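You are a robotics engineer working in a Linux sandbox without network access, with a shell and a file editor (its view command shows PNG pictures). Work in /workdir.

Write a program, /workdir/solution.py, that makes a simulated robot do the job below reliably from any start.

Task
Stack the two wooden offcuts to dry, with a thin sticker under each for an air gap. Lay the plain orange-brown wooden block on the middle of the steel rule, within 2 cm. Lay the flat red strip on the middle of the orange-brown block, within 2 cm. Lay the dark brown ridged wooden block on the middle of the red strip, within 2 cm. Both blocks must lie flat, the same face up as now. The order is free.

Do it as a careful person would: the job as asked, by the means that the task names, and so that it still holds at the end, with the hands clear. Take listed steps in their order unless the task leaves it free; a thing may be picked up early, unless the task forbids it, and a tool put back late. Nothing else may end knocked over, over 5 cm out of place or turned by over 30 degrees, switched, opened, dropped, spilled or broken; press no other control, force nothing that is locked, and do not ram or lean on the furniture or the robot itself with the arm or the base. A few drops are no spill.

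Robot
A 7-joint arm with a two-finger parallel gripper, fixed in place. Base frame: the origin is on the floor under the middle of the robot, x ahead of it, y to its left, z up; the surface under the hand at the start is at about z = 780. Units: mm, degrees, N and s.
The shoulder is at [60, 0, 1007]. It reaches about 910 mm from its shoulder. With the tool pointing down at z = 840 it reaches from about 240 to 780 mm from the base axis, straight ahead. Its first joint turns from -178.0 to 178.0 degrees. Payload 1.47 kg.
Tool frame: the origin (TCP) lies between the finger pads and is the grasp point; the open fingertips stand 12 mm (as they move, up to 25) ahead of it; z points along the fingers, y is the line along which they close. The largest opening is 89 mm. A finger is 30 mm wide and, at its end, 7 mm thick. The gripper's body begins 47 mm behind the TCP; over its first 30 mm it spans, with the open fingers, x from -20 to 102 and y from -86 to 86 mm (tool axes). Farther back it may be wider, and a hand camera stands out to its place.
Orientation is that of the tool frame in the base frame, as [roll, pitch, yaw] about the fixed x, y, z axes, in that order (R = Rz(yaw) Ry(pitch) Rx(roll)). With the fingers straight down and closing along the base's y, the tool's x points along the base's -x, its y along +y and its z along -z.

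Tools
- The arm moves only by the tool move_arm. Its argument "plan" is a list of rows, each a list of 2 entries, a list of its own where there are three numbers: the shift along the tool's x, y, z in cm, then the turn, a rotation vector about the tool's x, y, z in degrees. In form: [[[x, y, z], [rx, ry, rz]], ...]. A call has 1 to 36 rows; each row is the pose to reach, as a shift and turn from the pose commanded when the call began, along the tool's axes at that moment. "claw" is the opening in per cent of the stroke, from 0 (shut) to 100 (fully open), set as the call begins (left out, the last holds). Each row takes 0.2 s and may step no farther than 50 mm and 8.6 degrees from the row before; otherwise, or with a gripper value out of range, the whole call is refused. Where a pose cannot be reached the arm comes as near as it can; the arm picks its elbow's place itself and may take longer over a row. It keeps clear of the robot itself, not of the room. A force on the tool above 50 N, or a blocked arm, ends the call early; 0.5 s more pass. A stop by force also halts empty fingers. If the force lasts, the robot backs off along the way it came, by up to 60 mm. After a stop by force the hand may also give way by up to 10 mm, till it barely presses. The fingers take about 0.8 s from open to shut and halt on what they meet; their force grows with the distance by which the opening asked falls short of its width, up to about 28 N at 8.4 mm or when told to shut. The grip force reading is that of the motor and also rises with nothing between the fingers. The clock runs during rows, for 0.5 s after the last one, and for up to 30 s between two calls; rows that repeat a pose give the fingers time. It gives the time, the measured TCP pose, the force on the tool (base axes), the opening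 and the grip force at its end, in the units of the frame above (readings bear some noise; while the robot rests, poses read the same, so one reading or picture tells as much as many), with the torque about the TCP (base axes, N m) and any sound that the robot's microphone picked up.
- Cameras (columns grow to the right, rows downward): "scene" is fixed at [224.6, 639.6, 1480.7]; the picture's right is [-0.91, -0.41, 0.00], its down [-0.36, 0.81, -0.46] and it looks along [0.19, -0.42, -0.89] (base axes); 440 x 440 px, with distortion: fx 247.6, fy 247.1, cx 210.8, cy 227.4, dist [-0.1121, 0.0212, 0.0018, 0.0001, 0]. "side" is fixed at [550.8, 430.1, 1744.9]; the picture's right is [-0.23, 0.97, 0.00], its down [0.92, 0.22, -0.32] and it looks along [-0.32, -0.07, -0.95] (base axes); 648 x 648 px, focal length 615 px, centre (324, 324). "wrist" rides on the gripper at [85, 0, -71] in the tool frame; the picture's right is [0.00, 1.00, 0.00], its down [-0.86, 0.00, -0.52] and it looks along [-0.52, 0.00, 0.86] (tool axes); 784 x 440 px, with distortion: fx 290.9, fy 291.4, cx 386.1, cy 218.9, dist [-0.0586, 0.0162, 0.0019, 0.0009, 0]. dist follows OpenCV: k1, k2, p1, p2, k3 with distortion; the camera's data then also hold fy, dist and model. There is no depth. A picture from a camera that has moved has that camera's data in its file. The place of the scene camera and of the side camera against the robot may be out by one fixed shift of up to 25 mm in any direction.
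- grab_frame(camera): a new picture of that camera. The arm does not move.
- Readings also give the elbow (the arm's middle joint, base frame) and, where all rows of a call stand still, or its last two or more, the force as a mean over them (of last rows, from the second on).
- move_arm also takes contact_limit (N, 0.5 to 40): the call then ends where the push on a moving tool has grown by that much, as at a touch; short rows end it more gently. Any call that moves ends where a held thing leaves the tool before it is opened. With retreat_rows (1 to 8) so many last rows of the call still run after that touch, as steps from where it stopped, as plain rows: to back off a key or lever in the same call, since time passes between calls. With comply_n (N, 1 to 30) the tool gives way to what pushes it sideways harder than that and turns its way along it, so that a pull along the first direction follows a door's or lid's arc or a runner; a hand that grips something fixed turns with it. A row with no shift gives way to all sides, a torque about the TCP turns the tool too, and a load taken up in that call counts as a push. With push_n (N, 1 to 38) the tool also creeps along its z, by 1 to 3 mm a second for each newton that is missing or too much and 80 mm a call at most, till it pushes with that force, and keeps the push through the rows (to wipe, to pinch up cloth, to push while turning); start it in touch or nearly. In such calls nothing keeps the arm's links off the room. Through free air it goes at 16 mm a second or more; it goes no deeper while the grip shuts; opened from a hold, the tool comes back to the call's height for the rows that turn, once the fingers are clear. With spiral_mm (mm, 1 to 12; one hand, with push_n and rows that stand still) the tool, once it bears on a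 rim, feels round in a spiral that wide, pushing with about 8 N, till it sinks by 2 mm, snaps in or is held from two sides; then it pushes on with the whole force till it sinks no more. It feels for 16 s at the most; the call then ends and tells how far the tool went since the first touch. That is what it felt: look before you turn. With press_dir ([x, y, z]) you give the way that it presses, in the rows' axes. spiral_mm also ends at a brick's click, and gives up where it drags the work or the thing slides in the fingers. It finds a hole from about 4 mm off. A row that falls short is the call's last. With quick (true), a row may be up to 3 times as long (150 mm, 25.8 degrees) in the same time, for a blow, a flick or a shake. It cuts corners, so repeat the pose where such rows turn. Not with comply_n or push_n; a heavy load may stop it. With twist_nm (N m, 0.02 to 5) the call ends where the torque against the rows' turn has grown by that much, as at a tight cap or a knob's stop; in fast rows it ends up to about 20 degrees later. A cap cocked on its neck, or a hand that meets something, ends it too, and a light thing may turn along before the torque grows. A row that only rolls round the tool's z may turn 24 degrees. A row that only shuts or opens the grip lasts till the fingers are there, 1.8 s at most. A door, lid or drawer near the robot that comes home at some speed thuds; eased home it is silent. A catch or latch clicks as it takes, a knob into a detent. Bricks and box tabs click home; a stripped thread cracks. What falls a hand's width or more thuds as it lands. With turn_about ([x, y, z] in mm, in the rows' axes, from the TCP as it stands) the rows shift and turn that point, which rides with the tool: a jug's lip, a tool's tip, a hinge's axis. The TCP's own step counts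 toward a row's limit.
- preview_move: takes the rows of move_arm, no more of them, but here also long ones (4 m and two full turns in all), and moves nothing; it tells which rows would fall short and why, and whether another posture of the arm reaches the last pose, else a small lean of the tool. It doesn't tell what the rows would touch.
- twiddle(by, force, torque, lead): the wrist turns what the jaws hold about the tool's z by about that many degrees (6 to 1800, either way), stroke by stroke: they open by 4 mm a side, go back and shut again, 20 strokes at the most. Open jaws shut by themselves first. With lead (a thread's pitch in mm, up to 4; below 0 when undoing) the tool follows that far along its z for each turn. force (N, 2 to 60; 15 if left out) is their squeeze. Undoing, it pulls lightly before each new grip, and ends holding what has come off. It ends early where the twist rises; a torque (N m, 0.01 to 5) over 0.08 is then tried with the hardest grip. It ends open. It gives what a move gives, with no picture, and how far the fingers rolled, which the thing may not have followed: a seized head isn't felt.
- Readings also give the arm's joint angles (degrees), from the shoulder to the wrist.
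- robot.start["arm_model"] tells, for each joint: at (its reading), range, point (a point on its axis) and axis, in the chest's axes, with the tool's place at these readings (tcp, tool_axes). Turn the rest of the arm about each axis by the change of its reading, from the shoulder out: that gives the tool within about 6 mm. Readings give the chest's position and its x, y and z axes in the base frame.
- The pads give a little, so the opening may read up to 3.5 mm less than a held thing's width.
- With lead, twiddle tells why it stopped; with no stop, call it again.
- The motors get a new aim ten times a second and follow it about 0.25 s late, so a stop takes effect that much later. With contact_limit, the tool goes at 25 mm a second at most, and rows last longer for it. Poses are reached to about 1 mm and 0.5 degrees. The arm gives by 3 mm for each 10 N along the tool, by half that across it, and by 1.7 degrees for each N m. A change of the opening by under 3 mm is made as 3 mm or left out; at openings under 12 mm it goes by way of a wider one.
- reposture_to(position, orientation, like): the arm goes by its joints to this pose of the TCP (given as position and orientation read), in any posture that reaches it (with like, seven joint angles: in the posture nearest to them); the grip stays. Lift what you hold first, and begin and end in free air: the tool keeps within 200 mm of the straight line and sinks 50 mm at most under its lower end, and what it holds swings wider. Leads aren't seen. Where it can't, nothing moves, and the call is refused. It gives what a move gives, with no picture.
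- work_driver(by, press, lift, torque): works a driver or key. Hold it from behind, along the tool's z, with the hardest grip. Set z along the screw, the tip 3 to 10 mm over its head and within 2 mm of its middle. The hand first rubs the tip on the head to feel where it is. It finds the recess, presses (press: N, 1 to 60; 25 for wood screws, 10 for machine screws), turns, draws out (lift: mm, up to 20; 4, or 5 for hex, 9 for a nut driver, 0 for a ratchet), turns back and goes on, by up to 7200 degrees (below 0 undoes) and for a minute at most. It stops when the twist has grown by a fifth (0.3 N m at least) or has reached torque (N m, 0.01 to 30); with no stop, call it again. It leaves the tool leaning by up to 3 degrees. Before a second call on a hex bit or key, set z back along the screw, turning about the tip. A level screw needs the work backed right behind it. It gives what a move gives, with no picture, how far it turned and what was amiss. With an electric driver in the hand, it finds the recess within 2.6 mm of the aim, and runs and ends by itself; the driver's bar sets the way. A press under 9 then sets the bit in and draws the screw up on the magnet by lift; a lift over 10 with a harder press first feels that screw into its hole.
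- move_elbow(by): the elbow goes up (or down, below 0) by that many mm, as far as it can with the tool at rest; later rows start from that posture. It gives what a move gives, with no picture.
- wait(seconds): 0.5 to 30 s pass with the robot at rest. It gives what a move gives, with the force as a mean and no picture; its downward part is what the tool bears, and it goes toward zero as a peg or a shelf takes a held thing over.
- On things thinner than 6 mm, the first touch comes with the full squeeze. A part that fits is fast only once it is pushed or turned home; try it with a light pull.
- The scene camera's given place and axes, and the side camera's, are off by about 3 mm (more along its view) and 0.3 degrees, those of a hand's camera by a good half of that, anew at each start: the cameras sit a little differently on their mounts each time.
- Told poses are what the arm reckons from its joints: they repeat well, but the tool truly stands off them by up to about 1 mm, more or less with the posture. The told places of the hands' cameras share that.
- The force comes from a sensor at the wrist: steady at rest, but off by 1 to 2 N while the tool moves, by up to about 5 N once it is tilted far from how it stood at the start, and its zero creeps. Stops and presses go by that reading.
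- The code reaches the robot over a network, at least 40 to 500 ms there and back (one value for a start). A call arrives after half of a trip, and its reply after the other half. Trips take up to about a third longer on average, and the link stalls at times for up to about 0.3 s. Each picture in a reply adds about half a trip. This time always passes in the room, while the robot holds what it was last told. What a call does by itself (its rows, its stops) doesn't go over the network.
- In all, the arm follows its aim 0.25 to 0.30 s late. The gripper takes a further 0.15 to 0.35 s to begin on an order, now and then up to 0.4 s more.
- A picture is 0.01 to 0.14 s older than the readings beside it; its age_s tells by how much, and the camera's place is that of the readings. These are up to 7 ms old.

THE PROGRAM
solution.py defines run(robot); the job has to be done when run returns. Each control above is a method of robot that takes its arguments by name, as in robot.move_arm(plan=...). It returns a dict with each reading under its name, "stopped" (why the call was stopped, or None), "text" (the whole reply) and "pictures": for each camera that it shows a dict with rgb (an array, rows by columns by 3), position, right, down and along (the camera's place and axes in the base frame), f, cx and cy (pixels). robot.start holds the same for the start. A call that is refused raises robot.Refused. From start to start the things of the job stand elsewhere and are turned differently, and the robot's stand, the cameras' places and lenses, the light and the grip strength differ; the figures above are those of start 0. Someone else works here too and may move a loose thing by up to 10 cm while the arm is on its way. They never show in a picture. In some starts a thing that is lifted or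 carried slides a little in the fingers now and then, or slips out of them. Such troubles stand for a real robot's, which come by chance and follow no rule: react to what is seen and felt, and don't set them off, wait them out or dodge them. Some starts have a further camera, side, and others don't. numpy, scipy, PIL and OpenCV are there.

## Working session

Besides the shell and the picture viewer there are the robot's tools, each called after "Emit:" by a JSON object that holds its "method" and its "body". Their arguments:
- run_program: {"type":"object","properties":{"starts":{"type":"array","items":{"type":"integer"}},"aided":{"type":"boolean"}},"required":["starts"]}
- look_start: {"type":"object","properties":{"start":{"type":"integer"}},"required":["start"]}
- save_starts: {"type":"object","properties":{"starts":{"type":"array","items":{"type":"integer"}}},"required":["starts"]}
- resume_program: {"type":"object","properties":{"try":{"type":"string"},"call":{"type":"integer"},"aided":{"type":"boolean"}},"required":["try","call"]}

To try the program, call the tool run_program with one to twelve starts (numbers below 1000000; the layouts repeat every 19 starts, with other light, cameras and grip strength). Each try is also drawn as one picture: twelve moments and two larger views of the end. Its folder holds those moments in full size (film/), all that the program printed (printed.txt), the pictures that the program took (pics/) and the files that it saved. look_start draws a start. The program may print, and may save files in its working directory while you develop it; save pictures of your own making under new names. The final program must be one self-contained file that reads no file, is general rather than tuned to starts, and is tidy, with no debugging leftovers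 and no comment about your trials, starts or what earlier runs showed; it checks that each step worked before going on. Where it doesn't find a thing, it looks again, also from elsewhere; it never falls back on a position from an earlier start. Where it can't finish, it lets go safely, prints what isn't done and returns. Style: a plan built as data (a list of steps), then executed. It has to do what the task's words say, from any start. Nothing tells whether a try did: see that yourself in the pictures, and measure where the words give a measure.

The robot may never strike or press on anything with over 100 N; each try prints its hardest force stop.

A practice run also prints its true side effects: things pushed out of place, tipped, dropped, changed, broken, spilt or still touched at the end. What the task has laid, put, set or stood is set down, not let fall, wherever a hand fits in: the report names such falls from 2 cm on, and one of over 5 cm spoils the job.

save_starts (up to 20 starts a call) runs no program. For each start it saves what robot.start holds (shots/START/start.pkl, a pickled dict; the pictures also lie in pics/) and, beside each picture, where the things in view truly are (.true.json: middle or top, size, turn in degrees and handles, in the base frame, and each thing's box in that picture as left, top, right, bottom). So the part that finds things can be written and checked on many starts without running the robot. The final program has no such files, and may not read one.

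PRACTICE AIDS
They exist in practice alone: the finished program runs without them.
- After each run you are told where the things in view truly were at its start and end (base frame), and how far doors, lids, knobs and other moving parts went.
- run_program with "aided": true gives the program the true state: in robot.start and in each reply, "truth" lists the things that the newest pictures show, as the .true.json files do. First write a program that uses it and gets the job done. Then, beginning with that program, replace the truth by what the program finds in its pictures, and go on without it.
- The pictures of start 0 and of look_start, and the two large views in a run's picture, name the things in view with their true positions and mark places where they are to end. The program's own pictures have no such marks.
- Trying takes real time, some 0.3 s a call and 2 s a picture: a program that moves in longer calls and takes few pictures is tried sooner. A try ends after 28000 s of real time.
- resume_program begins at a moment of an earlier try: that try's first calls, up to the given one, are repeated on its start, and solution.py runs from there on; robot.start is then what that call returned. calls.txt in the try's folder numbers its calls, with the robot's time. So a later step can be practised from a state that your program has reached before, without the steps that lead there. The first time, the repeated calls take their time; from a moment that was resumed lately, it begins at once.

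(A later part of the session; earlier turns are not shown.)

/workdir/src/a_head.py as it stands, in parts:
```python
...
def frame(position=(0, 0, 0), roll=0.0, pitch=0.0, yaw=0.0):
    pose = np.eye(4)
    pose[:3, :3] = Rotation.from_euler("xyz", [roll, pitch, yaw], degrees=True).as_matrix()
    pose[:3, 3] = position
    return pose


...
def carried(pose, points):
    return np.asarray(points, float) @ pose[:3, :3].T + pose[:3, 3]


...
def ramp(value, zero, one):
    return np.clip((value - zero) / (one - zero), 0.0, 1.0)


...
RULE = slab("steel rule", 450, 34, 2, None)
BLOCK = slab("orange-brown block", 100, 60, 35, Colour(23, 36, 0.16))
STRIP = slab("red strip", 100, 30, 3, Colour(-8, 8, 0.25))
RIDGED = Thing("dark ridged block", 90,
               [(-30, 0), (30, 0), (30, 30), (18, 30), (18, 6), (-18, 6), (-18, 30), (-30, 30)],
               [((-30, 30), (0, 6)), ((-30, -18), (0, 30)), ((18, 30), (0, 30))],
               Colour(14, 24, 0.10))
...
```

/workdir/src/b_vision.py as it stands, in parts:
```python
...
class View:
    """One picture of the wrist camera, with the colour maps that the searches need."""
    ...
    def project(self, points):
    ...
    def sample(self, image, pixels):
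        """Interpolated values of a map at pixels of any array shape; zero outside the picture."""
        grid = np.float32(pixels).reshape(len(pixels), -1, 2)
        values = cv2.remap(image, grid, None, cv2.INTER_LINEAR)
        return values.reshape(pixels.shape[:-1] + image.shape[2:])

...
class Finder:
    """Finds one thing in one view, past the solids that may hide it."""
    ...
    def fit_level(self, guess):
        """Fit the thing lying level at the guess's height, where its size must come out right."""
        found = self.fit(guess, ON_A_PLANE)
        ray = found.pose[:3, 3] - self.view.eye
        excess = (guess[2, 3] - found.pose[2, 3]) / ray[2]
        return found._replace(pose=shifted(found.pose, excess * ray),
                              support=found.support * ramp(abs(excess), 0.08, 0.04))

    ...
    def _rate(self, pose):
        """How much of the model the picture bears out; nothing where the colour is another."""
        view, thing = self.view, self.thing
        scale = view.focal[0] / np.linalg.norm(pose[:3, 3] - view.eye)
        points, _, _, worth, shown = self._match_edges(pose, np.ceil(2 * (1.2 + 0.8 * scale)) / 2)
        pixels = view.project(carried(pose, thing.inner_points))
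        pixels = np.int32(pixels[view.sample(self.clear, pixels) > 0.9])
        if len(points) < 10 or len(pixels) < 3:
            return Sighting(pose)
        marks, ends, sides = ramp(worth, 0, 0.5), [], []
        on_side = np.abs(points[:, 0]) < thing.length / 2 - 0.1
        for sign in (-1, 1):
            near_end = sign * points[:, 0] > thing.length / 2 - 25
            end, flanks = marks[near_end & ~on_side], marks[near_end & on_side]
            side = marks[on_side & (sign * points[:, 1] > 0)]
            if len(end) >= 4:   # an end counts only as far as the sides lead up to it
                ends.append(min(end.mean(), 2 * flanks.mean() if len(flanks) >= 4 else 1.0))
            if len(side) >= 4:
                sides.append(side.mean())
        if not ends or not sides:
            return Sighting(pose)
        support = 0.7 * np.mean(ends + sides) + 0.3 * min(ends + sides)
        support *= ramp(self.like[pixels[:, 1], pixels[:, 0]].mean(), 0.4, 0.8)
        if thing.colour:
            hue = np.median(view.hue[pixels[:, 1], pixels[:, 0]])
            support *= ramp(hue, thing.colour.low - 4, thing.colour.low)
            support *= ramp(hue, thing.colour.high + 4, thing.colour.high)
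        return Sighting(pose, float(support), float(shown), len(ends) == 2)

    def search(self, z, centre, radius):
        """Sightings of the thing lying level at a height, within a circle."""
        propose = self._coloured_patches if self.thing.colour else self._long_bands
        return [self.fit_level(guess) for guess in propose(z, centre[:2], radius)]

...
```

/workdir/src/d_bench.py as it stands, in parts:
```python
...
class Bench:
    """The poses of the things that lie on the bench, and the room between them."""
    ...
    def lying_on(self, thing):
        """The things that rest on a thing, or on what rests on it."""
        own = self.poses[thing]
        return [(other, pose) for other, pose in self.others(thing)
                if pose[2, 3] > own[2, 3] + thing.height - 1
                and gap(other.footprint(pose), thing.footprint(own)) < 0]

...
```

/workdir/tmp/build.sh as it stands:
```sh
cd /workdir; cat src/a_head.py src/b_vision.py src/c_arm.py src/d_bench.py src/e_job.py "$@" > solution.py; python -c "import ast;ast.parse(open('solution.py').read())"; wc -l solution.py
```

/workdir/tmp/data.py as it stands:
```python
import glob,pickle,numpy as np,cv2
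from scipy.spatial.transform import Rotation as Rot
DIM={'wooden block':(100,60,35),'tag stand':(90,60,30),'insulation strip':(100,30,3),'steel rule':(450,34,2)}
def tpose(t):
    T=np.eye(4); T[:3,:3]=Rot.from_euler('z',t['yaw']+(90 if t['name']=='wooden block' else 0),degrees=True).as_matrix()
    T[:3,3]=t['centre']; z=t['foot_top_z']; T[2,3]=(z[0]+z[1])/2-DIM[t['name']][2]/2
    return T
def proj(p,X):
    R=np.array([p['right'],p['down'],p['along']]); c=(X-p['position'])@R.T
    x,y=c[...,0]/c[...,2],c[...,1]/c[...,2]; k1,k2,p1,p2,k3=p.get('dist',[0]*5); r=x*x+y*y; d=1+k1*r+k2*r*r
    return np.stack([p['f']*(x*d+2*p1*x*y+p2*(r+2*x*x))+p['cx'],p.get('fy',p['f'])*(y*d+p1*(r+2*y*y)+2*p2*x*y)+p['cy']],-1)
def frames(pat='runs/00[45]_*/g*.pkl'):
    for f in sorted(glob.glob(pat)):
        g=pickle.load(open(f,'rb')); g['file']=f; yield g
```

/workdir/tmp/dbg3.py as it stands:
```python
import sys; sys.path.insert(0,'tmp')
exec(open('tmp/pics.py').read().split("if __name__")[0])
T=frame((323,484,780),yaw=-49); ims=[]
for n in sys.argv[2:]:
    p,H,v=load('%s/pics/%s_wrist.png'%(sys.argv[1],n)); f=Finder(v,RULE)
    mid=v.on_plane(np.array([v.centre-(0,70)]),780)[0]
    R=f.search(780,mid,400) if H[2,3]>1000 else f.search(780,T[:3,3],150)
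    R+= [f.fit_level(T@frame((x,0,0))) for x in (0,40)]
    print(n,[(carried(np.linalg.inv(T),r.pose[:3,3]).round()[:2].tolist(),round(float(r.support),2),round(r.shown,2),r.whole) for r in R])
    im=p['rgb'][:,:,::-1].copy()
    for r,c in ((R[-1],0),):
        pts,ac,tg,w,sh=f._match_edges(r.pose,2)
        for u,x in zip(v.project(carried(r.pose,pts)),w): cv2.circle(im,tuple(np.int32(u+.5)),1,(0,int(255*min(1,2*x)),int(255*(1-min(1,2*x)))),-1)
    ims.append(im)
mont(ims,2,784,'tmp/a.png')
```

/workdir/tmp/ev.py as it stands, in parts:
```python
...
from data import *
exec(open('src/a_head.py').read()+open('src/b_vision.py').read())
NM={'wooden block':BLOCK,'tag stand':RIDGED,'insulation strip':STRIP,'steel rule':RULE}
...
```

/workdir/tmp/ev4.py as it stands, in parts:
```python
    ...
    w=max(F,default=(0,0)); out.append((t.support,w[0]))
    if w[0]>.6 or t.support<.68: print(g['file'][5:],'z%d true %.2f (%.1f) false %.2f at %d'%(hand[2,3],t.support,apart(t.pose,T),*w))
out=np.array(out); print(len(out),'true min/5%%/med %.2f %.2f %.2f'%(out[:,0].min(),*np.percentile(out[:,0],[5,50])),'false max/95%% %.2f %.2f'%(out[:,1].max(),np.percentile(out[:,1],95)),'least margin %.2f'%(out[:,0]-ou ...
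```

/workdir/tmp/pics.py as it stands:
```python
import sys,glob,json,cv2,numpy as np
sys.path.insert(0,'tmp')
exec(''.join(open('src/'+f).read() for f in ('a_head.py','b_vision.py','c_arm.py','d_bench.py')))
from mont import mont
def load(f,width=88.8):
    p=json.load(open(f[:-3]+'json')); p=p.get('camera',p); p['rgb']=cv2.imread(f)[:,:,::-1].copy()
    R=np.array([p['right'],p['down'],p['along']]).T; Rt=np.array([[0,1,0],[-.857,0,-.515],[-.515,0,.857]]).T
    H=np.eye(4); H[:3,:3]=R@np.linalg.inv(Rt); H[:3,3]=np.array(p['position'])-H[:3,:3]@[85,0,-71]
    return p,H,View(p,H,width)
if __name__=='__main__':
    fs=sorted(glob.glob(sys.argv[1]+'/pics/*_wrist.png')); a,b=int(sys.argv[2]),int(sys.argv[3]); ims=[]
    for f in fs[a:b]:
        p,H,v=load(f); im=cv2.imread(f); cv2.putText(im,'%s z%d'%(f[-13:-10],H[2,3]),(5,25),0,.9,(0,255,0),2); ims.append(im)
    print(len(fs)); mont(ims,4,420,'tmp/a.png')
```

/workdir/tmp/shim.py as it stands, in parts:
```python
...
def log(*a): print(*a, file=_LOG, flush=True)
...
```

```bash
cd /workdir && cat > tmp/ev5.py <<'EOF'
import sys,json; sys.path.insert(0,'tmp')
from data import *
exec(''.join(open('src/'+f).read() for f in ('a_head.py','b_vision.py','c_arm.py','d_bench.py')))
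NM={'wooden block':BLOCK,'tag stand':RIDGED,'insulation strip':STRIP,'steel rule':RULE}
def band(v,pose,xs):
    P=np.array([[[x,y,2] for y in (-23,-21,-12,-6,0,6,12,21,23)] for x in xs],float)
    L=np.log(v.sample(v.features[...,0].copy(),v.project(carried(pose,P))).clip(12))
    return (np.median(L[:,2:7],1)[:,None]-np.stack([L[:,:2].mean(1),L[:,7:].mean(1)],1)).mean(0)
TI=[];FI=[];SI=[]
for g in frames('runs/0[01][014578]_*/g*.pkl'):
    hand=frame(g['position'],*g['orientation']); W={NM[n]:tpose(t) for n,t in g['truth'].items()}
    if RULE not in W or g['width']<85 or hand[2,3]<960: continue
    v=View(g['pic'],hand,g['width']); b=Bench(); b.poses=W; T=W[RULE]
    f=Finder(v,RULE,[carried(p,x) for o,p in b.lying_on(RULE) for x in o.boxes]); t=f.fit_level(T)
    if not t.whole: continue
    for s in (-1,1):
        TI.append([*band(v,t.pose,s*np.arange(211,222,2.)),*band(v,t.pose,s*np.arange(229,236,2.))])
        for sh in (15,30,50,70): FI.append([*band(v,t.pose,s*(np.arange(211,222,2.)-sh)),*band(v,t.pose,s*(np.arange(229,236,2.)-sh))])
np.set_printoptions(precision=2,suppress=True,linewidth=200)
for n,X in (('true',np.array(TI)),('false',np.array(FI))):
    i,o=X[:,:2].mean(1),X[:,2:].mean(1); q=[0,1,5,25,50,75,95,99,100]
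    print(n,len(X),'\n in',np.percentile(i,q),'\n inmin',np.percentile(X[:,:2].min(1),q),'\n out',np.percentile(o,q),'\n outmin',np.percentile(X[:,2:].min(1),q),'\n ratio',np.percentile(o/i.clip(.05),q),'\n ratio of min',np.percentile(X[:,2:].min(1)/X[:,:2].min(1).clip(.05),q))
EOF
python tmp/ev5.py
```

```text
true 430 
 in [0.33 0.37 0.45 0.65 0.75 0.89 1.14 1.26 1.32] 
 inmin [0.13 0.2  0.29 0.43 0.63 0.81 1.02 1.11 1.23] 
 out [-0.45 -0.4  -0.33  0.03  0.06  0.12  0.22  0.32  0.76] 
 outmin [-1.14 -1.07 -0.81 -0.1  -0.02  0.01  0.12  0.17  0.35] 
 ratio [-0.66 -0.6  -0.45  0.03  0.09  0.17  0.33  0.44  0.95] 
 ratio of min [-6.17 -4.35 -1.74 -0.23 -0.04  0.01  0.18  0.25  0.61]
false 1720 
 in [-0.23  0.    0.46  0.74  0.87  1.    1.12  1.29  1.54] 
 inmin [-0.39 -0.05  0.28  0.56  0.76  0.91  1.04  1.2   1.52] 
 out [-0.24  0.04  0.45  0.68  0.81  0.95  1.13  1.29  1.55] 
 outmin [-0.39 -0.01  0.27  0.5   0.71  0.89  1.03  1.13  1.32] 
 ratio [-1.38  0.57  0.74  0.86  0.94  1.05  1.31  8.02 26.87] 
 ratio of min [-5.11 -0.23  0.56  0.83  0.93  1.08  1.31  7.66 23.72]
```

```bash
cd /workdir && python - <<'EOF'
B='src/b_vision.py'
s=open(B).read()
i=s.index("        marks, ends, sides = ramp(worth"); j=s.index("        if not ends or not sides:")
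s=s[:i]+'''        marks, ends, sides = ramp(worth, 0, 0.5), [], []
        at_end = np.abs(points[:, 0]) > thing.length / 2 - 0.1
        for sign in (-1, 1):
            end = marks[at_end & (sign * points[:, 0] > 0)]
            side = marks[~at_end & (sign * points[:, 1] > 0)]
            if len(end) >= 4:
                ends += [end.mean()] if thing.colour else self._band_stops(pose, sign)
            if len(side) >= 4:
                sides.append(side.mean())
'''+s[j:]
s=s.replace('''    def search(self, z, centre, radius):''','''    def _band_stops(self, pose, sign):
        """How clearly a bright band stops at one end of the model, if that place is in view."""
        view, thing = self.view, self.thing
        half = thing.width / 2
        spots = [[(sign * (thing.length / 2 + x), y, thing.height)
                  for y in (-half - 5, 5 - half, 0, half - 5, half + 5)]
                 for x in (-12, -9, -6, 5, 7, 9)]
        pixels = view.project(carried(pose, spots))
        if view.sample(self.clear, pixels).min() < 0.9:
            return []
        light = np.log(view.sample(view.features, pixels)[..., 0])
        band = np.median(light[:, 1:4], axis=1) - light[:, [0, 4]].mean(axis=1)
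        within, beyond = band[:3].mean(), band[3:].mean()
        return [ramp(within, 0.1, 0.25) * ramp(beyond / max(within, 0.1), 0.8, 0.5)]

    def search(self, z, centre, radius):''')
open(B,'w').write(s)
EOF
sed -i 's/if w\[0\]>.6 or t.support<.68/if w[0]>.56 or t.support<.85/' tmp/ev4.py
python tmp/ev4.py src 'runs/0[01][0145]_*/g*.pkl' > tmp/e0.txt & python tmp/ev4.py src 'runs/0[01][2378]_*/g*.pkl' > tmp/e1.txt; wait; cat tmp/e0.txt tmp/e1.txt | tail -50; python tmp/dbg3.py runs/017_start1002 002 005 008 063
```

```text
005_start9/g000.pkl z1100 true 1.00 (1.2) false 0.61 at -62
121 true min/5%/med 0.98 1.00 1.00 false max/95% 0.61 0.49 least margin 0.39
002 [([2.0, 5.0], 1.0, 0.93, False), ([2.0, 5.0], 1.0, 0.93, False), ([2.0, 5.0], 1.0, 0.93, False), ([2.0, 5.0], 1.0, 0.93, False), ([-78.0, 6.0], 0.47, 0.78, False), ([2.0, 5.0], 1.0, 0.93, False), ([52.0, 5.0], 0.31, 1.0, True)]
005 [([-1.0, 3.0], 1.0, 1.0, True), ([-1.0, 3.0], 1.0, 1.0, True), ([-1.0, 3.0], 1.0, 1.0, True), ([-1.0, 3.0], 1.0, 1.0, True), ([-198.0, 6.0], 0.22, 1.0, True), ([-1.0, 3.0], 1.0, 1.0, True), ([33.0, 3.0], 0.33, 1.0, True)]
008 [([-0.0, 3.0], 1.0, 1.0, True), ([-0.0, 3.0], 1.0, 1.0, True), ([51.0, 3.0], 0.32, 1.0, True), ([-0.0, 3.0], 1.0, 1.0, True), ([273.0, 1.0], 0.66, 0.72, False), ([-0.0, 3.0], 1.0, 1.0, True), ([51.0, 3.0], 0.32, 1.0, True)]
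063 [([0.0, 3.0], 0.89, 1.0, True), ([0.0, 4.0], 0.89, 1.0, True), ([-146.0, 5.0], 0.26, 0.86, False), ([0.0, 3.0], 0.89, 1.0, True), ([-87.0, 4.0], 0.3, 1.0, False), ([0.0, 3.0], 0.89, 1.0, True), ([47.0, 3.0], 0.27, 1.0, True)]Traceback (most recent call last):
  File "/workdir/tmp/ev4.py", line 8, in <module>
    for g in frames(sys.argv[2]):
             ~~~~~~^^^^^^^^^^^^^
  File "/workdir/tmp/data.py", line 14, in frames
    g=pickle.load(open(f,'rb')); g['file']=f; yield g
                                 ~^^^^^^^^
TypeError: 'tuple' object does not support item assignment
```

```bash
cd /workdir; grep -c "_band_stops" src/b_vision.py; python tmp/ev4.py src 'runs/00[789]_*/g*.pkl' > tmp/e0.txt 2>&1 & cd /workdir && python tmp/ev4.py src 'runs/01[238]_*/g*.pkl' > tmp/e1.txt 2>&1; wait; cat tmp/e0.txt tmp/e1.txt | tail -40
```

```text
2
008_start9/g000.pkl z1100 true 1.00 (1.2) false 0.61 at -62
90 true min/5%/med 0.98 0.99 1.00 false max/95% 0.61 0.50 least margin 0.39
84 true min/5%/med 0.99 1.00 1.00 false max/95% 0.54 0.47 least margin 0.46
```

```bash
cd /workdir && cat runs/017_start1011/printed.txt; ls runs/017_start1011/pics/*wrist.png | wc -l; python tmp/pics.py runs/017_start1011 1 17; sed -n '1,34p' runs/017_start1011/calls.txt | tr '\n' ';'
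```

```text
Trying again: the fingers met something beside the dark ridged block.
The stack is built.
36
36
1 2.9 s reposture_to;2 3.3 s grab_frame;3 13.4 s reposture_to;4 13.8 s grab_frame;5 21.6 s reposture_to;6 22.0 s grab_frame;7 29.2 s move_arm;8 29.6 s grab_frame;9 32.6 s move_arm;10 33.0 s grab_frame;11 35.0 s move_arm;12 36.8 s move_arm;13 37.2 s grab_frame;14 39.0 s move_arm;15 43.6 s move_arm;16 45.9 s move_arm;17 46.4 s grab_frame;18 48.6 s move_arm;19 49.0 s grab_frame;20 52.5 s move_arm;21 52.9 s grab_frame;22 57.2 s move_arm;23 58.8 s move_arm;24 60.6 s move_arm;25 62.1 s move_arm;26 64.7 s move_arm;27 65.1 s grab_frame;28 70.1 s move_arm;29 70.5 s grab_frame;30 72.5 s move_arm;31 74.2 s move_arm;32 74.7 s grab_frame;33 76.5 s move_arm;34 81.0 s move_arm;
```

View /workdir/tmp/a.png

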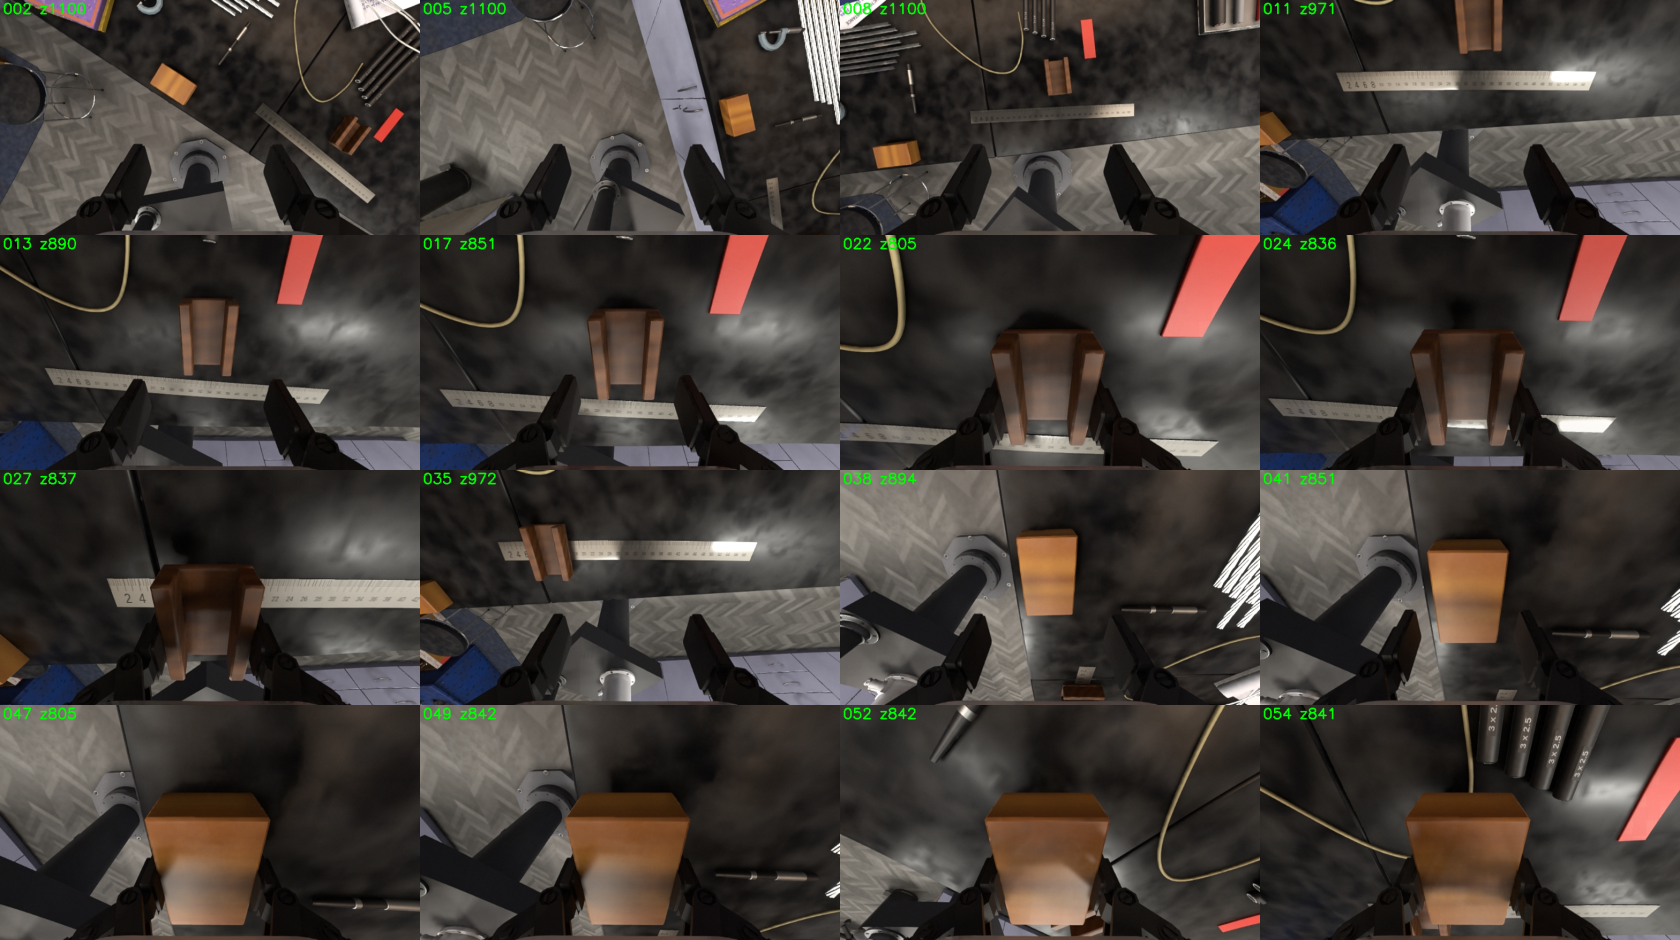

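```bash
cd /workdir && sh tmp/build.sh && wc -l solution.py && awk 'length>100' solution.py; grep -n -i "truth\|pickle\|open(" solution.py; cat solution.py | sed -n 1,420p
```

```text
1144 solution.py
1144 solution.py
"""Stack two wooden offcuts on thin stickers: rule, plain block, red strip, ridged block.

The wrist camera finds each thing by fitting a model of it to the picture. Every pick and
every set-down ends by touch, and every layer is looked at again before the next one follows.
Units are mm and degrees; poses are 4 x 4 matrices in the base frame.
"""
import contextlib
import itertools
from collections import namedtuple

import cv2
import numpy as np
from scipy.spatial.transform import Rotation

BENCH_Z = 780.0
SHOULDER = np.array([60.0, 0.0, 1007.0])
ARM_LENGTH = 910.0
UP = np.array([0.0, 0.0, 1.0])


# ---------------------------------------------------------------- geometry

def frame(position=(0, 0, 0), roll=0.0, pitch=0.0, yaw=0.0):
    pose = np.eye(4)
    pose[:3, :3] = Rotation.from_euler("xyz", [roll, pitch, yaw], degrees=True).as_matrix()
    pose[:3, 3] = position
    return pose


def shifted(pose, by):
    """The pose moved by a vector given in the base frame."""
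    return frame(by) @ pose


def carried(pose, points):
    return np.asarray(points, float) @ pose[:3, :3].T + pose[:3, 3]


def direction(heading):
    return np.array([np.cos(np.radians(heading)), np.sin(np.radians(heading)), 0.0])


def heading_of(pose):
    return np.degrees(np.arctan2(pose[1, 0], pose[0, 0]))


def tilt_of(pose):
    return np.degrees(np.arccos(min(1.0, abs(pose[2, 2]))))


def azimuth(point):
    return np.degrees(np.arctan2(point[1] - SHOULDER[1], point[0] - SHOULDER[0]))


def wrap(angle, period=360.0):
    return (angle + period / 2) % period - period / 2


def apart(a, b):
    """Level distance between the origins of two poses."""
    return float(np.linalg.norm(a[:2, 3] - b[:2, 3]))


def agree(a, b):
    """Whether two poses of a thing are much the same; its two ends look alike."""
    return (np.linalg.norm(a[:3, 3] - b[:3, 3]) < 8 and abs(tilt_of(a) - tilt_of(b)) < 6
            and abs(wrap(heading_of(a) - heading_of(b), 180)) < 4)


def ramp(value, zero, one):
    return np.clip((value - zero) / (one - zero), 0.0, 1.0)


def box(x, y, z):
    """The eight corners of a box with these three ranges."""
    return np.array(list(itertools.product(x, y, z)), float)


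def outline(points):
    """The convex footprint of some points, seen from above."""
    return cv2.convexHull(np.float32(np.asarray(points)[:, :2]))[:, 0].astype(float)


def gap(a, b):
    """The room between two convex footprints; below zero where they overlap."""
    sides = np.vstack([a - np.roll(a, 1, axis=0), b - np.roll(b, 1, axis=0)])
    sides = sides[np.linalg.norm(sides, axis=1) > 1e-3]
    normals = sides[:, ::-1] * [1, -1] / np.linalg.norm(sides, axis=1)[:, None]
    on_a, on_b = a @ normals.T, b @ normals.T
    return float(np.maximum(on_a.min(0) - on_b.max(0), on_b.min(0) - on_a.max(0)).max())


# ---------------------------------------------------------------- the things

class Thing:
    """A cross-section in y and z, drawn out along x. The origin is the middle of the underside."""

    def __init__(self, name, length, section, boxes, colour):
        self.name, self.length, self.colour = name, length, colour
        self.width = 2 * max(y for y, _ in section)
        self.height = max(z for _, z in section)
        self.thin = self.height < 6
        ends = (-length / 2, length / 2)
        self.boxes = [box(ends, y, z) for y, z in boxes]
        self.corners = box(ends, (-self.width / 2, self.width / 2), (0, self.height))
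        self.edge_points, self.edge_tangents, self.edge_faces = self._edge_samples(section)
        self.inner_points = np.array([
            [x, y, z] for (y0, y1), (z0, z1) in boxes
            for x in np.linspace(3 - length / 2, length / 2 - 3, 9)
            for y in np.linspace(y0 + 3, y1 - 3, 2 + int((y1 - y0) / 20))
            for z in ((z1,) if z1 - z0 < 10 else (z0 + 3, z1))])

    def _edge_samples(self, section):
        """Points along all edges, with each edge's direction and the normals of its two faces."""
        half = np.array([self.length / 2, 0, 0])
        ring = np.array([[0, y, z] for y, z in section], float)
        sides = np.roll(ring, -1, axis=0) - ring
        normals = np.cross(sides, [1, 0, 0]) / np.linalg.norm(sides, axis=1)[:, None]
        edges = []
        for i, corner in enumerate(ring):
            edges.append((corner - half, corner + half, normals[i - 1], normals[i]))
            for end in (-half, half):
                edges.append((corner + end, corner + sides[i] + end, normals[i], end / half[0]))
        samples = []
        for a, b, *faces in edges:
            size = np.linalg.norm(b - a)
            count = min(60, int(size / 3.5))
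            samples += [(a + (b - a) * (k + 1) / (count + 1), (b - a) / size, faces)
                        for k in range(count if size > 8 else 0)]
        return [np.array(column) for column in zip(*samples)]

    def visible_edges(self, eye):
        """The edge samples seen from a point in the thing's frame, and which are on a contour."""
        rays = eye - self.edge_points
        facing = np.einsum("nkj,nj->nk", self.edge_faces, rays) > 0
        seen = facing.all(axis=1) & (not self.thin) | (facing[:, 0] != facing[:, 1])
        rays = np.where(np.abs(rays) < 1e-6, 1e-6, rays)
        for corners in self.boxes:
            near = (corners.min(0) + 0.3 - self.edge_points) / rays
            far = (corners.max(0) - 0.3 - self.edge_points) / rays
            enters, leaves = np.minimum(near, far).max(1), np.maximum(near, far).min(1)
            seen &= ~((enters < leaves) & (leaves > 0))
        return seen, ~facing.all(axis=1)

    def footprint(self, pose):
        return outline(carried(pose, self.corners))

    def bottom(self, pose):
        return carried(pose, self.corners)[:, 2].min()

    def top(self, pose):
        return carried(pose, self.corners)[:, 2].max()


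def slab(name, length, width, height, colour):
    y = width / 2
    return Thing(name, length, [(-y, 0), (y, 0), (y, height), (-y, height)],
                 [((-y, y), (0, height))], colour)


# Hue ranges (red is 0, yellow 60) that the middle of a thing lies in, and its least saturation.
Colour = namedtuple("Colour", "low high saturation")

RULE = slab("steel rule", 450, 34, 2, None)
BLOCK = slab("orange-brown block", 100, 60, 35, Colour(23, 36, 0.16))
STRIP = slab("red strip", 100, 30, 3, Colour(-8, 8, 0.25))
RIDGED = Thing("dark ridged block", 90,
               [(-30, 0), (30, 0), (30, 30), (18, 30), (18, 6), (-18, 6), (-18, 30), (-30, 30)],
               [((-30, 30), (0, 6)), ((-30, -18), (0, 30)), ((18, 30), (0, 30))],
               Colour(14, 24, 0.10))
THINGS = (RULE, BLOCK, STRIP, RIDGED)


# ---------------------------------------------------------------- the gripper

def tip_reach(opening):
    """How far the fingertips stand ahead of the TCP; the linkage lengthens as it shuts."""
    return float(np.interp(opening, [0, 18, 31, 40, 49, 62, 76, 89],
                           [24.3, 25.1, 24.7, 23.8, 22.8, 20.6, 16.7, 12.1]))


def finger_parts(opening):
    """Boxes round the tip, the blade and the knuckle of both fingers, in the tool frame."""
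    tip, inner = tip_reach(opening), opening / 2
    return [box((-wide, wide), (side * inner, side * (inner + thick)), (tip - back, tip - front))
            for side in (-1, 1)
            for wide, thick, front, back in ((15, 8, 0, 9), (15, 14, 9, 40), (19, 42, 40, 80))]


# ---------------------------------------------------------------- seeing

# How far a fit may move a pose: shifts along and turns about the thing's x, y and z.
ON_A_PLANE = (60, 60, 3, 0, 0, 30)
IN_THE_FINGERS = (15, 2, 10, 0, 2, 0)
ANYHOW = (60, 60, 30, 15, 25, 30)

# support: the share of the model's edges that the picture bears out; shown: the share of them
# that is in view; whole: whether both ends are in view.
Sighting = namedtuple("Sighting", "pose support shown whole", defaults=(0.0, 0.0, False))


def merit(sighting):
    return sighting.support * (1 + sighting.shown + 0.3 * sighting.whole)


class View:
    """One picture of the wrist camera, with the colour maps that the searches need."""

    def __init__(self, picture, hand, opening):
        self.eye = np.array(picture["position"], float)
        self.axes = np.array([picture[key] for key in ("right", "down", "along")], float)
        self.focal = np.array([picture["f"], picture.get("fy", picture["f"])], float)
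        self.centre = np.array([picture["cx"], picture["cy"]], float)
        self.dist = np.array(picture.get("dist", np.zeros(5)), float)
        self.fingers = [carried(hand, part) for part in finger_parts(opening)]

        rgb = cv2.GaussianBlur(np.float32(picture["rgb"]), (0, 0), 0.8)
        self.size = rgb.shape[:2]
        peak = rgb.max(axis=2)
        greys = rgb[(peak - rgb.min(axis=2) < 0.25 * peak) & (peak > 25) & (peak < 230)]
        if len(greys) > 1000:
            rgb /= np.median(greys / greys.mean(axis=1, keepdims=True), axis=0)
        red, green, blue = cv2.split(rgb)
        light = rgb.mean(axis=2)
        chroma = cv2.merge([red - (green + blue) / 2, 0.866 * (green - blue)])
        self.features = np.dstack([light + 12, chroma])
        smooth = cv2.GaussianBlur(chroma, (0, 0), 1.5)
        self.hue = np.degrees(np.arctan2(smooth[..., 1], smooth[..., 0]))
        self.saturation = np.linalg.norm(chroma, axis=2) / (peak + 10)

    def project(self, points):
        local = (points - self.eye) @ self.axes.T
        x, y = (np.clip(local[..., i] / np.maximum(local[..., 2], 1.0), -2, 2) for i in (0, 1))
        k1, k2, p1, p2, k3 = self.dist
        r2 = x * x + y * y
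        scale = 1 + r2 * (k1 + r2 * (k2 + r2 * k3))
        return np.stack([x * scale + 2 * p1 * x * y + p2 * (r2 + 2 * x * x),
                         y * scale + p1 * (r2 + 2 * y * y) + 2 * p2 * x * y],
                        axis=-1) * self.focal + self.centre

    def on_plane(self, pixels, z):
        """Where the rays of these pixels meet a level plane; rays near the horizon are left out."""
        flat = cv2.undistortPoints(((pixels - self.centre) / self.focal)[:, None], np.eye(3),
                                   self.dist)[:, 0]
        rays = np.column_stack([flat, np.ones(len(flat))]) @ self.axes
        rays = rays[rays[:, 2] < -0.3]
        return self.eye + rays * ((z - self.eye[2]) / rays[:, 2:])

    def sample(self, image, pixels):
        """Interpolated values of a map at pixels of any array shape; zero outside the picture."""
        grid = np.float32(pixels).reshape(len(pixels), -1, 2)
        values = cv2.remap(image, grid, None, cv2.INTER_LINEAR)
        return values.reshape(pixels.shape[:-1] + image.shape[2:])

    def covered(self, solids):
        """The mask of the picture that some convex solids cover."""
        mask = np.zeros(self.size, np.uint8)
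        for corners in solids:
            between = (corners[:, None] + corners[None]).reshape(-1, 3) / 2
            between = between[(between - self.eye) @ self.axes[2] > 10]
            if len(between):
                hull = cv2.convexHull(np.int32(np.round(self.project(between) * 8)))
                cv2.fillConvexPoly(mask, hull, 1, shift=3)
        return mask

    def clear_of(self, solids):
        """The mask of the picture that neither the fingers nor these solids hide."""
        hidden = cv2.dilate(self.covered(self.fingers + solids), np.ones((5, 5), np.uint8))
        clear = np.float32(1 - hidden)
        clear[:3] = clear[-3:] = clear[:, :3] = clear[:, -3:] = 0
        return clear

    def likeness(self, thing, slack):
        """How well each pixel suits a thing's colour, with so much slack on its hue."""
        if thing.colour is None:
            return np.float32(ramp(self.saturation, 0.25, 0.15))
        low, high, saturation = thing.colour
        return np.float32(ramp(self.hue, low - slack, low) * ramp(self.hue, high + slack, high)
                          * ramp(self.saturation, 0.5 * saturation, saturation))


class Finder:
    """Finds one thing in one view, past the solids that may hide it."""

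    def __init__(self, view, thing, hiders=()):
        self.view, self.thing = view, thing
        self.clear = view.clear_of(list(hiders))
        self.behind = view.covered(hiders)
        self.like = view.likeness(thing, slack=10)

    def _match_edges(self, pose, reach):
        """For each edge sample in view, the best picture edge within reach across it."""
        view, thing = self.view, self.thing
        seen, contour = thing.visible_edges(carried(np.linalg.inv(pose), view.eye))
        points, contour = thing.edge_points[seen], contour[seen]
        pixels = view.project(carried(pose, points))
        along = view.project(carried(pose, points + thing.edge_tangents[seen])) - pixels
        along /= np.linalg.norm(along, axis=1, keepdims=True) + 1e-9
        across = along[:, ::-1] * [1, -1]
        outside = view.project(carried(pose, points + thing.edge_faces[seen].sum(axis=1)))
        across[(across * (outside - pixels)).sum(axis=1) < 0] *= -1
        if len(thing.boxes) > 1:
            body = np.float32(view.covered([carried(pose, part) for part in thing.boxes]))
            contour &= view.sample(body, pixels + 4 * across) < 0.5
        usable = np.all([view.sample(self.clear, pixels + k * across) > 0.9 for k in (-2, 2)], 0)

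        # Lines across the edges, in half pixels, with three pixels to spare at either end.
        offsets = np.arange(-reach - 3, reach + 3.1, 0.5)
        lines = pixels[:, None] + offsets[:, None] * across[:, None]
        profile = np.mean([view.sample(view.features, lines + k * along[:, None])
                           for k in (-2, 0, 2)], axis=0)
        like = view.sample(self.like, lines)
        offsets, lines = offsets[6:-6], lines[:, 6:-6]
        change = (profile[:, :-4] - profile[:, 4:])[:, 4:-4]
        step = np.linalg.norm(change, axis=2)
        contrast = step / profile[:, 6:-6, 0].clip(12)
        inner, outer = like[:, :-12], like[:, 12:]
        if thing.colour is None:
            suits = inner * np.where(change[..., 0] > 0, 1.0, 0.5)
        else:
            suits = np.where(contour[:, None], inner * (1 - 0.4 * outer), np.minimum(inner, outer))
        peaks = step >= cv2.dilate(step, np.ones((1, 5), np.uint8))
        peaks[:, [0, -1]] = False
        worth = peaks * ramp(contrast, 0.03, 0.10) * suits * (view.sample(self.clear, lines) > 0.9)
        favour = (1 + 0.3 * ramp(contrast, 0, 0.5)) * (1 - 0.3 * (offsets / reach) ** 2)
        best = np.argmax(worth * favour, axis=1)
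        worth = worth[np.arange(len(best)), best]
        targets = pixels + offsets[best, None] * across
        return points[usable], across[usable], targets[usable], worth[usable], usable.mean()

    def fit(self, guess, freedom, reaches=(12, 8, 5, 3, 3)):
        """Pull the model's edges onto the picture's, moving it only in the free directions."""
        free = np.flatnonzero(freedom)
        spread = np.array(freedom, float)[free]

        def pose_at(values):
            move = np.zeros(6)
            move[free] = values
            return guess @ frame(move[:3], *move[3:])

        values = np.zeros(len(free))
        for reach in reaches:
            points, across, targets, worth, _ = self._match_edges(pose_at(values), reach)
            if worth.sum() < 8:
                return Sighting(guess)

            def misses(trial):
                pixels = self.view.project(carried(pose_at(trial), points))
                return ((targets - pixels) * across).sum(axis=1)

            miss = misses(values)
            slope = np.column_stack([(miss - misses(values + 0.1 * unit)) / 0.1
                                     for unit in np.eye(len(free))])
            move = np.zeros(len(free))
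            for scale in (reach, reach / 2, reach / 3, reach / 3):
                weight = worth / (1 + ((miss - slope @ move) / scale) ** 2) ** 2 / 4
                move = np.linalg.solve(slope.T * weight @ slope + np.diag(spread ** -2),
                                       slope.T * weight @ miss - values / spread ** 2)
            values = values + move
        return self._rate(pose_at(values))

    def fit_level(self, guess):
        """Fit the thing lying level at the guess's height, where its size must come out right."""
        found = self.fit(guess, ON_A_PLANE)
        ray = found.pose[:3, 3] - self.view.eye
        excess = (guess[2, 3] - found.pose[2, 3]) / ray[2]
        return found._replace(pose=shifted(found.pose, excess * ray),
                              support=found.support * ramp(abs(excess), 0.08, 0.04))

    def fit_leaning(self, guess):
        """Fit the thing at any slant, where one of its edges must come out near the bench."""
        found = self.fit(guess, ANYHOW, reaches=(20, 14, 10, 7, 5, 3, 3))
        afloat = abs(self.thing.bottom(found.pose) - BENCH_Z)
        leans = 4 < tilt_of(found.pose) < 50
        return found._replace(support=found.support * ramp(afloat, 18, 10) * leans)

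    def _rate(self, pose):
        """How much of the model the picture bears out; nothing where the colour is another."""
        view, thing = self.view, self.thing
        scale = view.focal[0] / np.linalg.norm(pose[:3, 3] - view.eye)
        points, _, _, worth, shown = self._match_edges(pose, np.ceil(2 * (1.2 + 0.8 * scale)) / 2)
        pixels = view.project(carried(pose, thing.inner_points))
        pixels = np.int32(pixels[view.sample(self.clear, pixels) > 0.9])
        if len(points) < 10 or len(pixels) < 3:
            return Sighting(pose)
        marks, ends, sides = ramp(worth, 0, 0.5), [], []
        at_end = np.abs(points[:, 0]) > thing.length / 2 - 0.1
        for sign in (-1, 1):
            end = marks[at_end & (sign * points[:, 0] > 0)]
            side = marks[~at_end & (sign * points[:, 1] > 0)]
            if len(end) >= 4:
                ends += [end.mean()] if thing.colour else self._band_stops(pose, sign)
            if len(side) >= 4:
                sides.append(side.mean())
        if not ends or not sides:
            return Sighting(pose)
        support = 0.7 * np.mean(ends + sides) + 0.3 * min(ends + sides)
        support *= ramp(self.like[pixels[:, 1], pixels[:, 0]].mean(), 0.4, 0.8)
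        if thing.colour:
            hue = np.median(view.hue[pixels[:, 1], pixels[:, 0]])
            support *= ramp(hue, thing.colour.low - 4, thing.colour.low)
            support *= ramp(hue, thing.colour.high + 4, thing.colour.high)
        return Sighting(pose, float(support), float(shown), len(ends) == 2)

    def _band_stops(self, pose, sign):
        """How clearly a bright band stops at one end of the model, if that place is in view."""
        view, thing = self.view, self.thing
        half = thing.width / 2
        spots = [[(sign * (thing.length / 2 + x), y, thing.height)
                  for y in (-half - 5, 5 - half, 0, half - 5, half + 5)]
                 for x in (-12, -9, -6, 5, 7, 9)]
        pixels = view.project(carried(pose, spots))
        if view.sample(self.clear, pixels).min() < 0.9:
            return []
        light = np.log(view.sample(view.features, pixels)[..., 0])
        band = np.median(light[:, 1:4], axis=1) - light[:, [0, 4]].mean(axis=1)
        within, beyond = band[:3].mean(), band[3:].mean()
        return [ramp(within, 0.1, 0.25) * ramp(beyond / max(within, 0.1), 0.8, 0.5)]

    def search(self, z, centre, radius):
```

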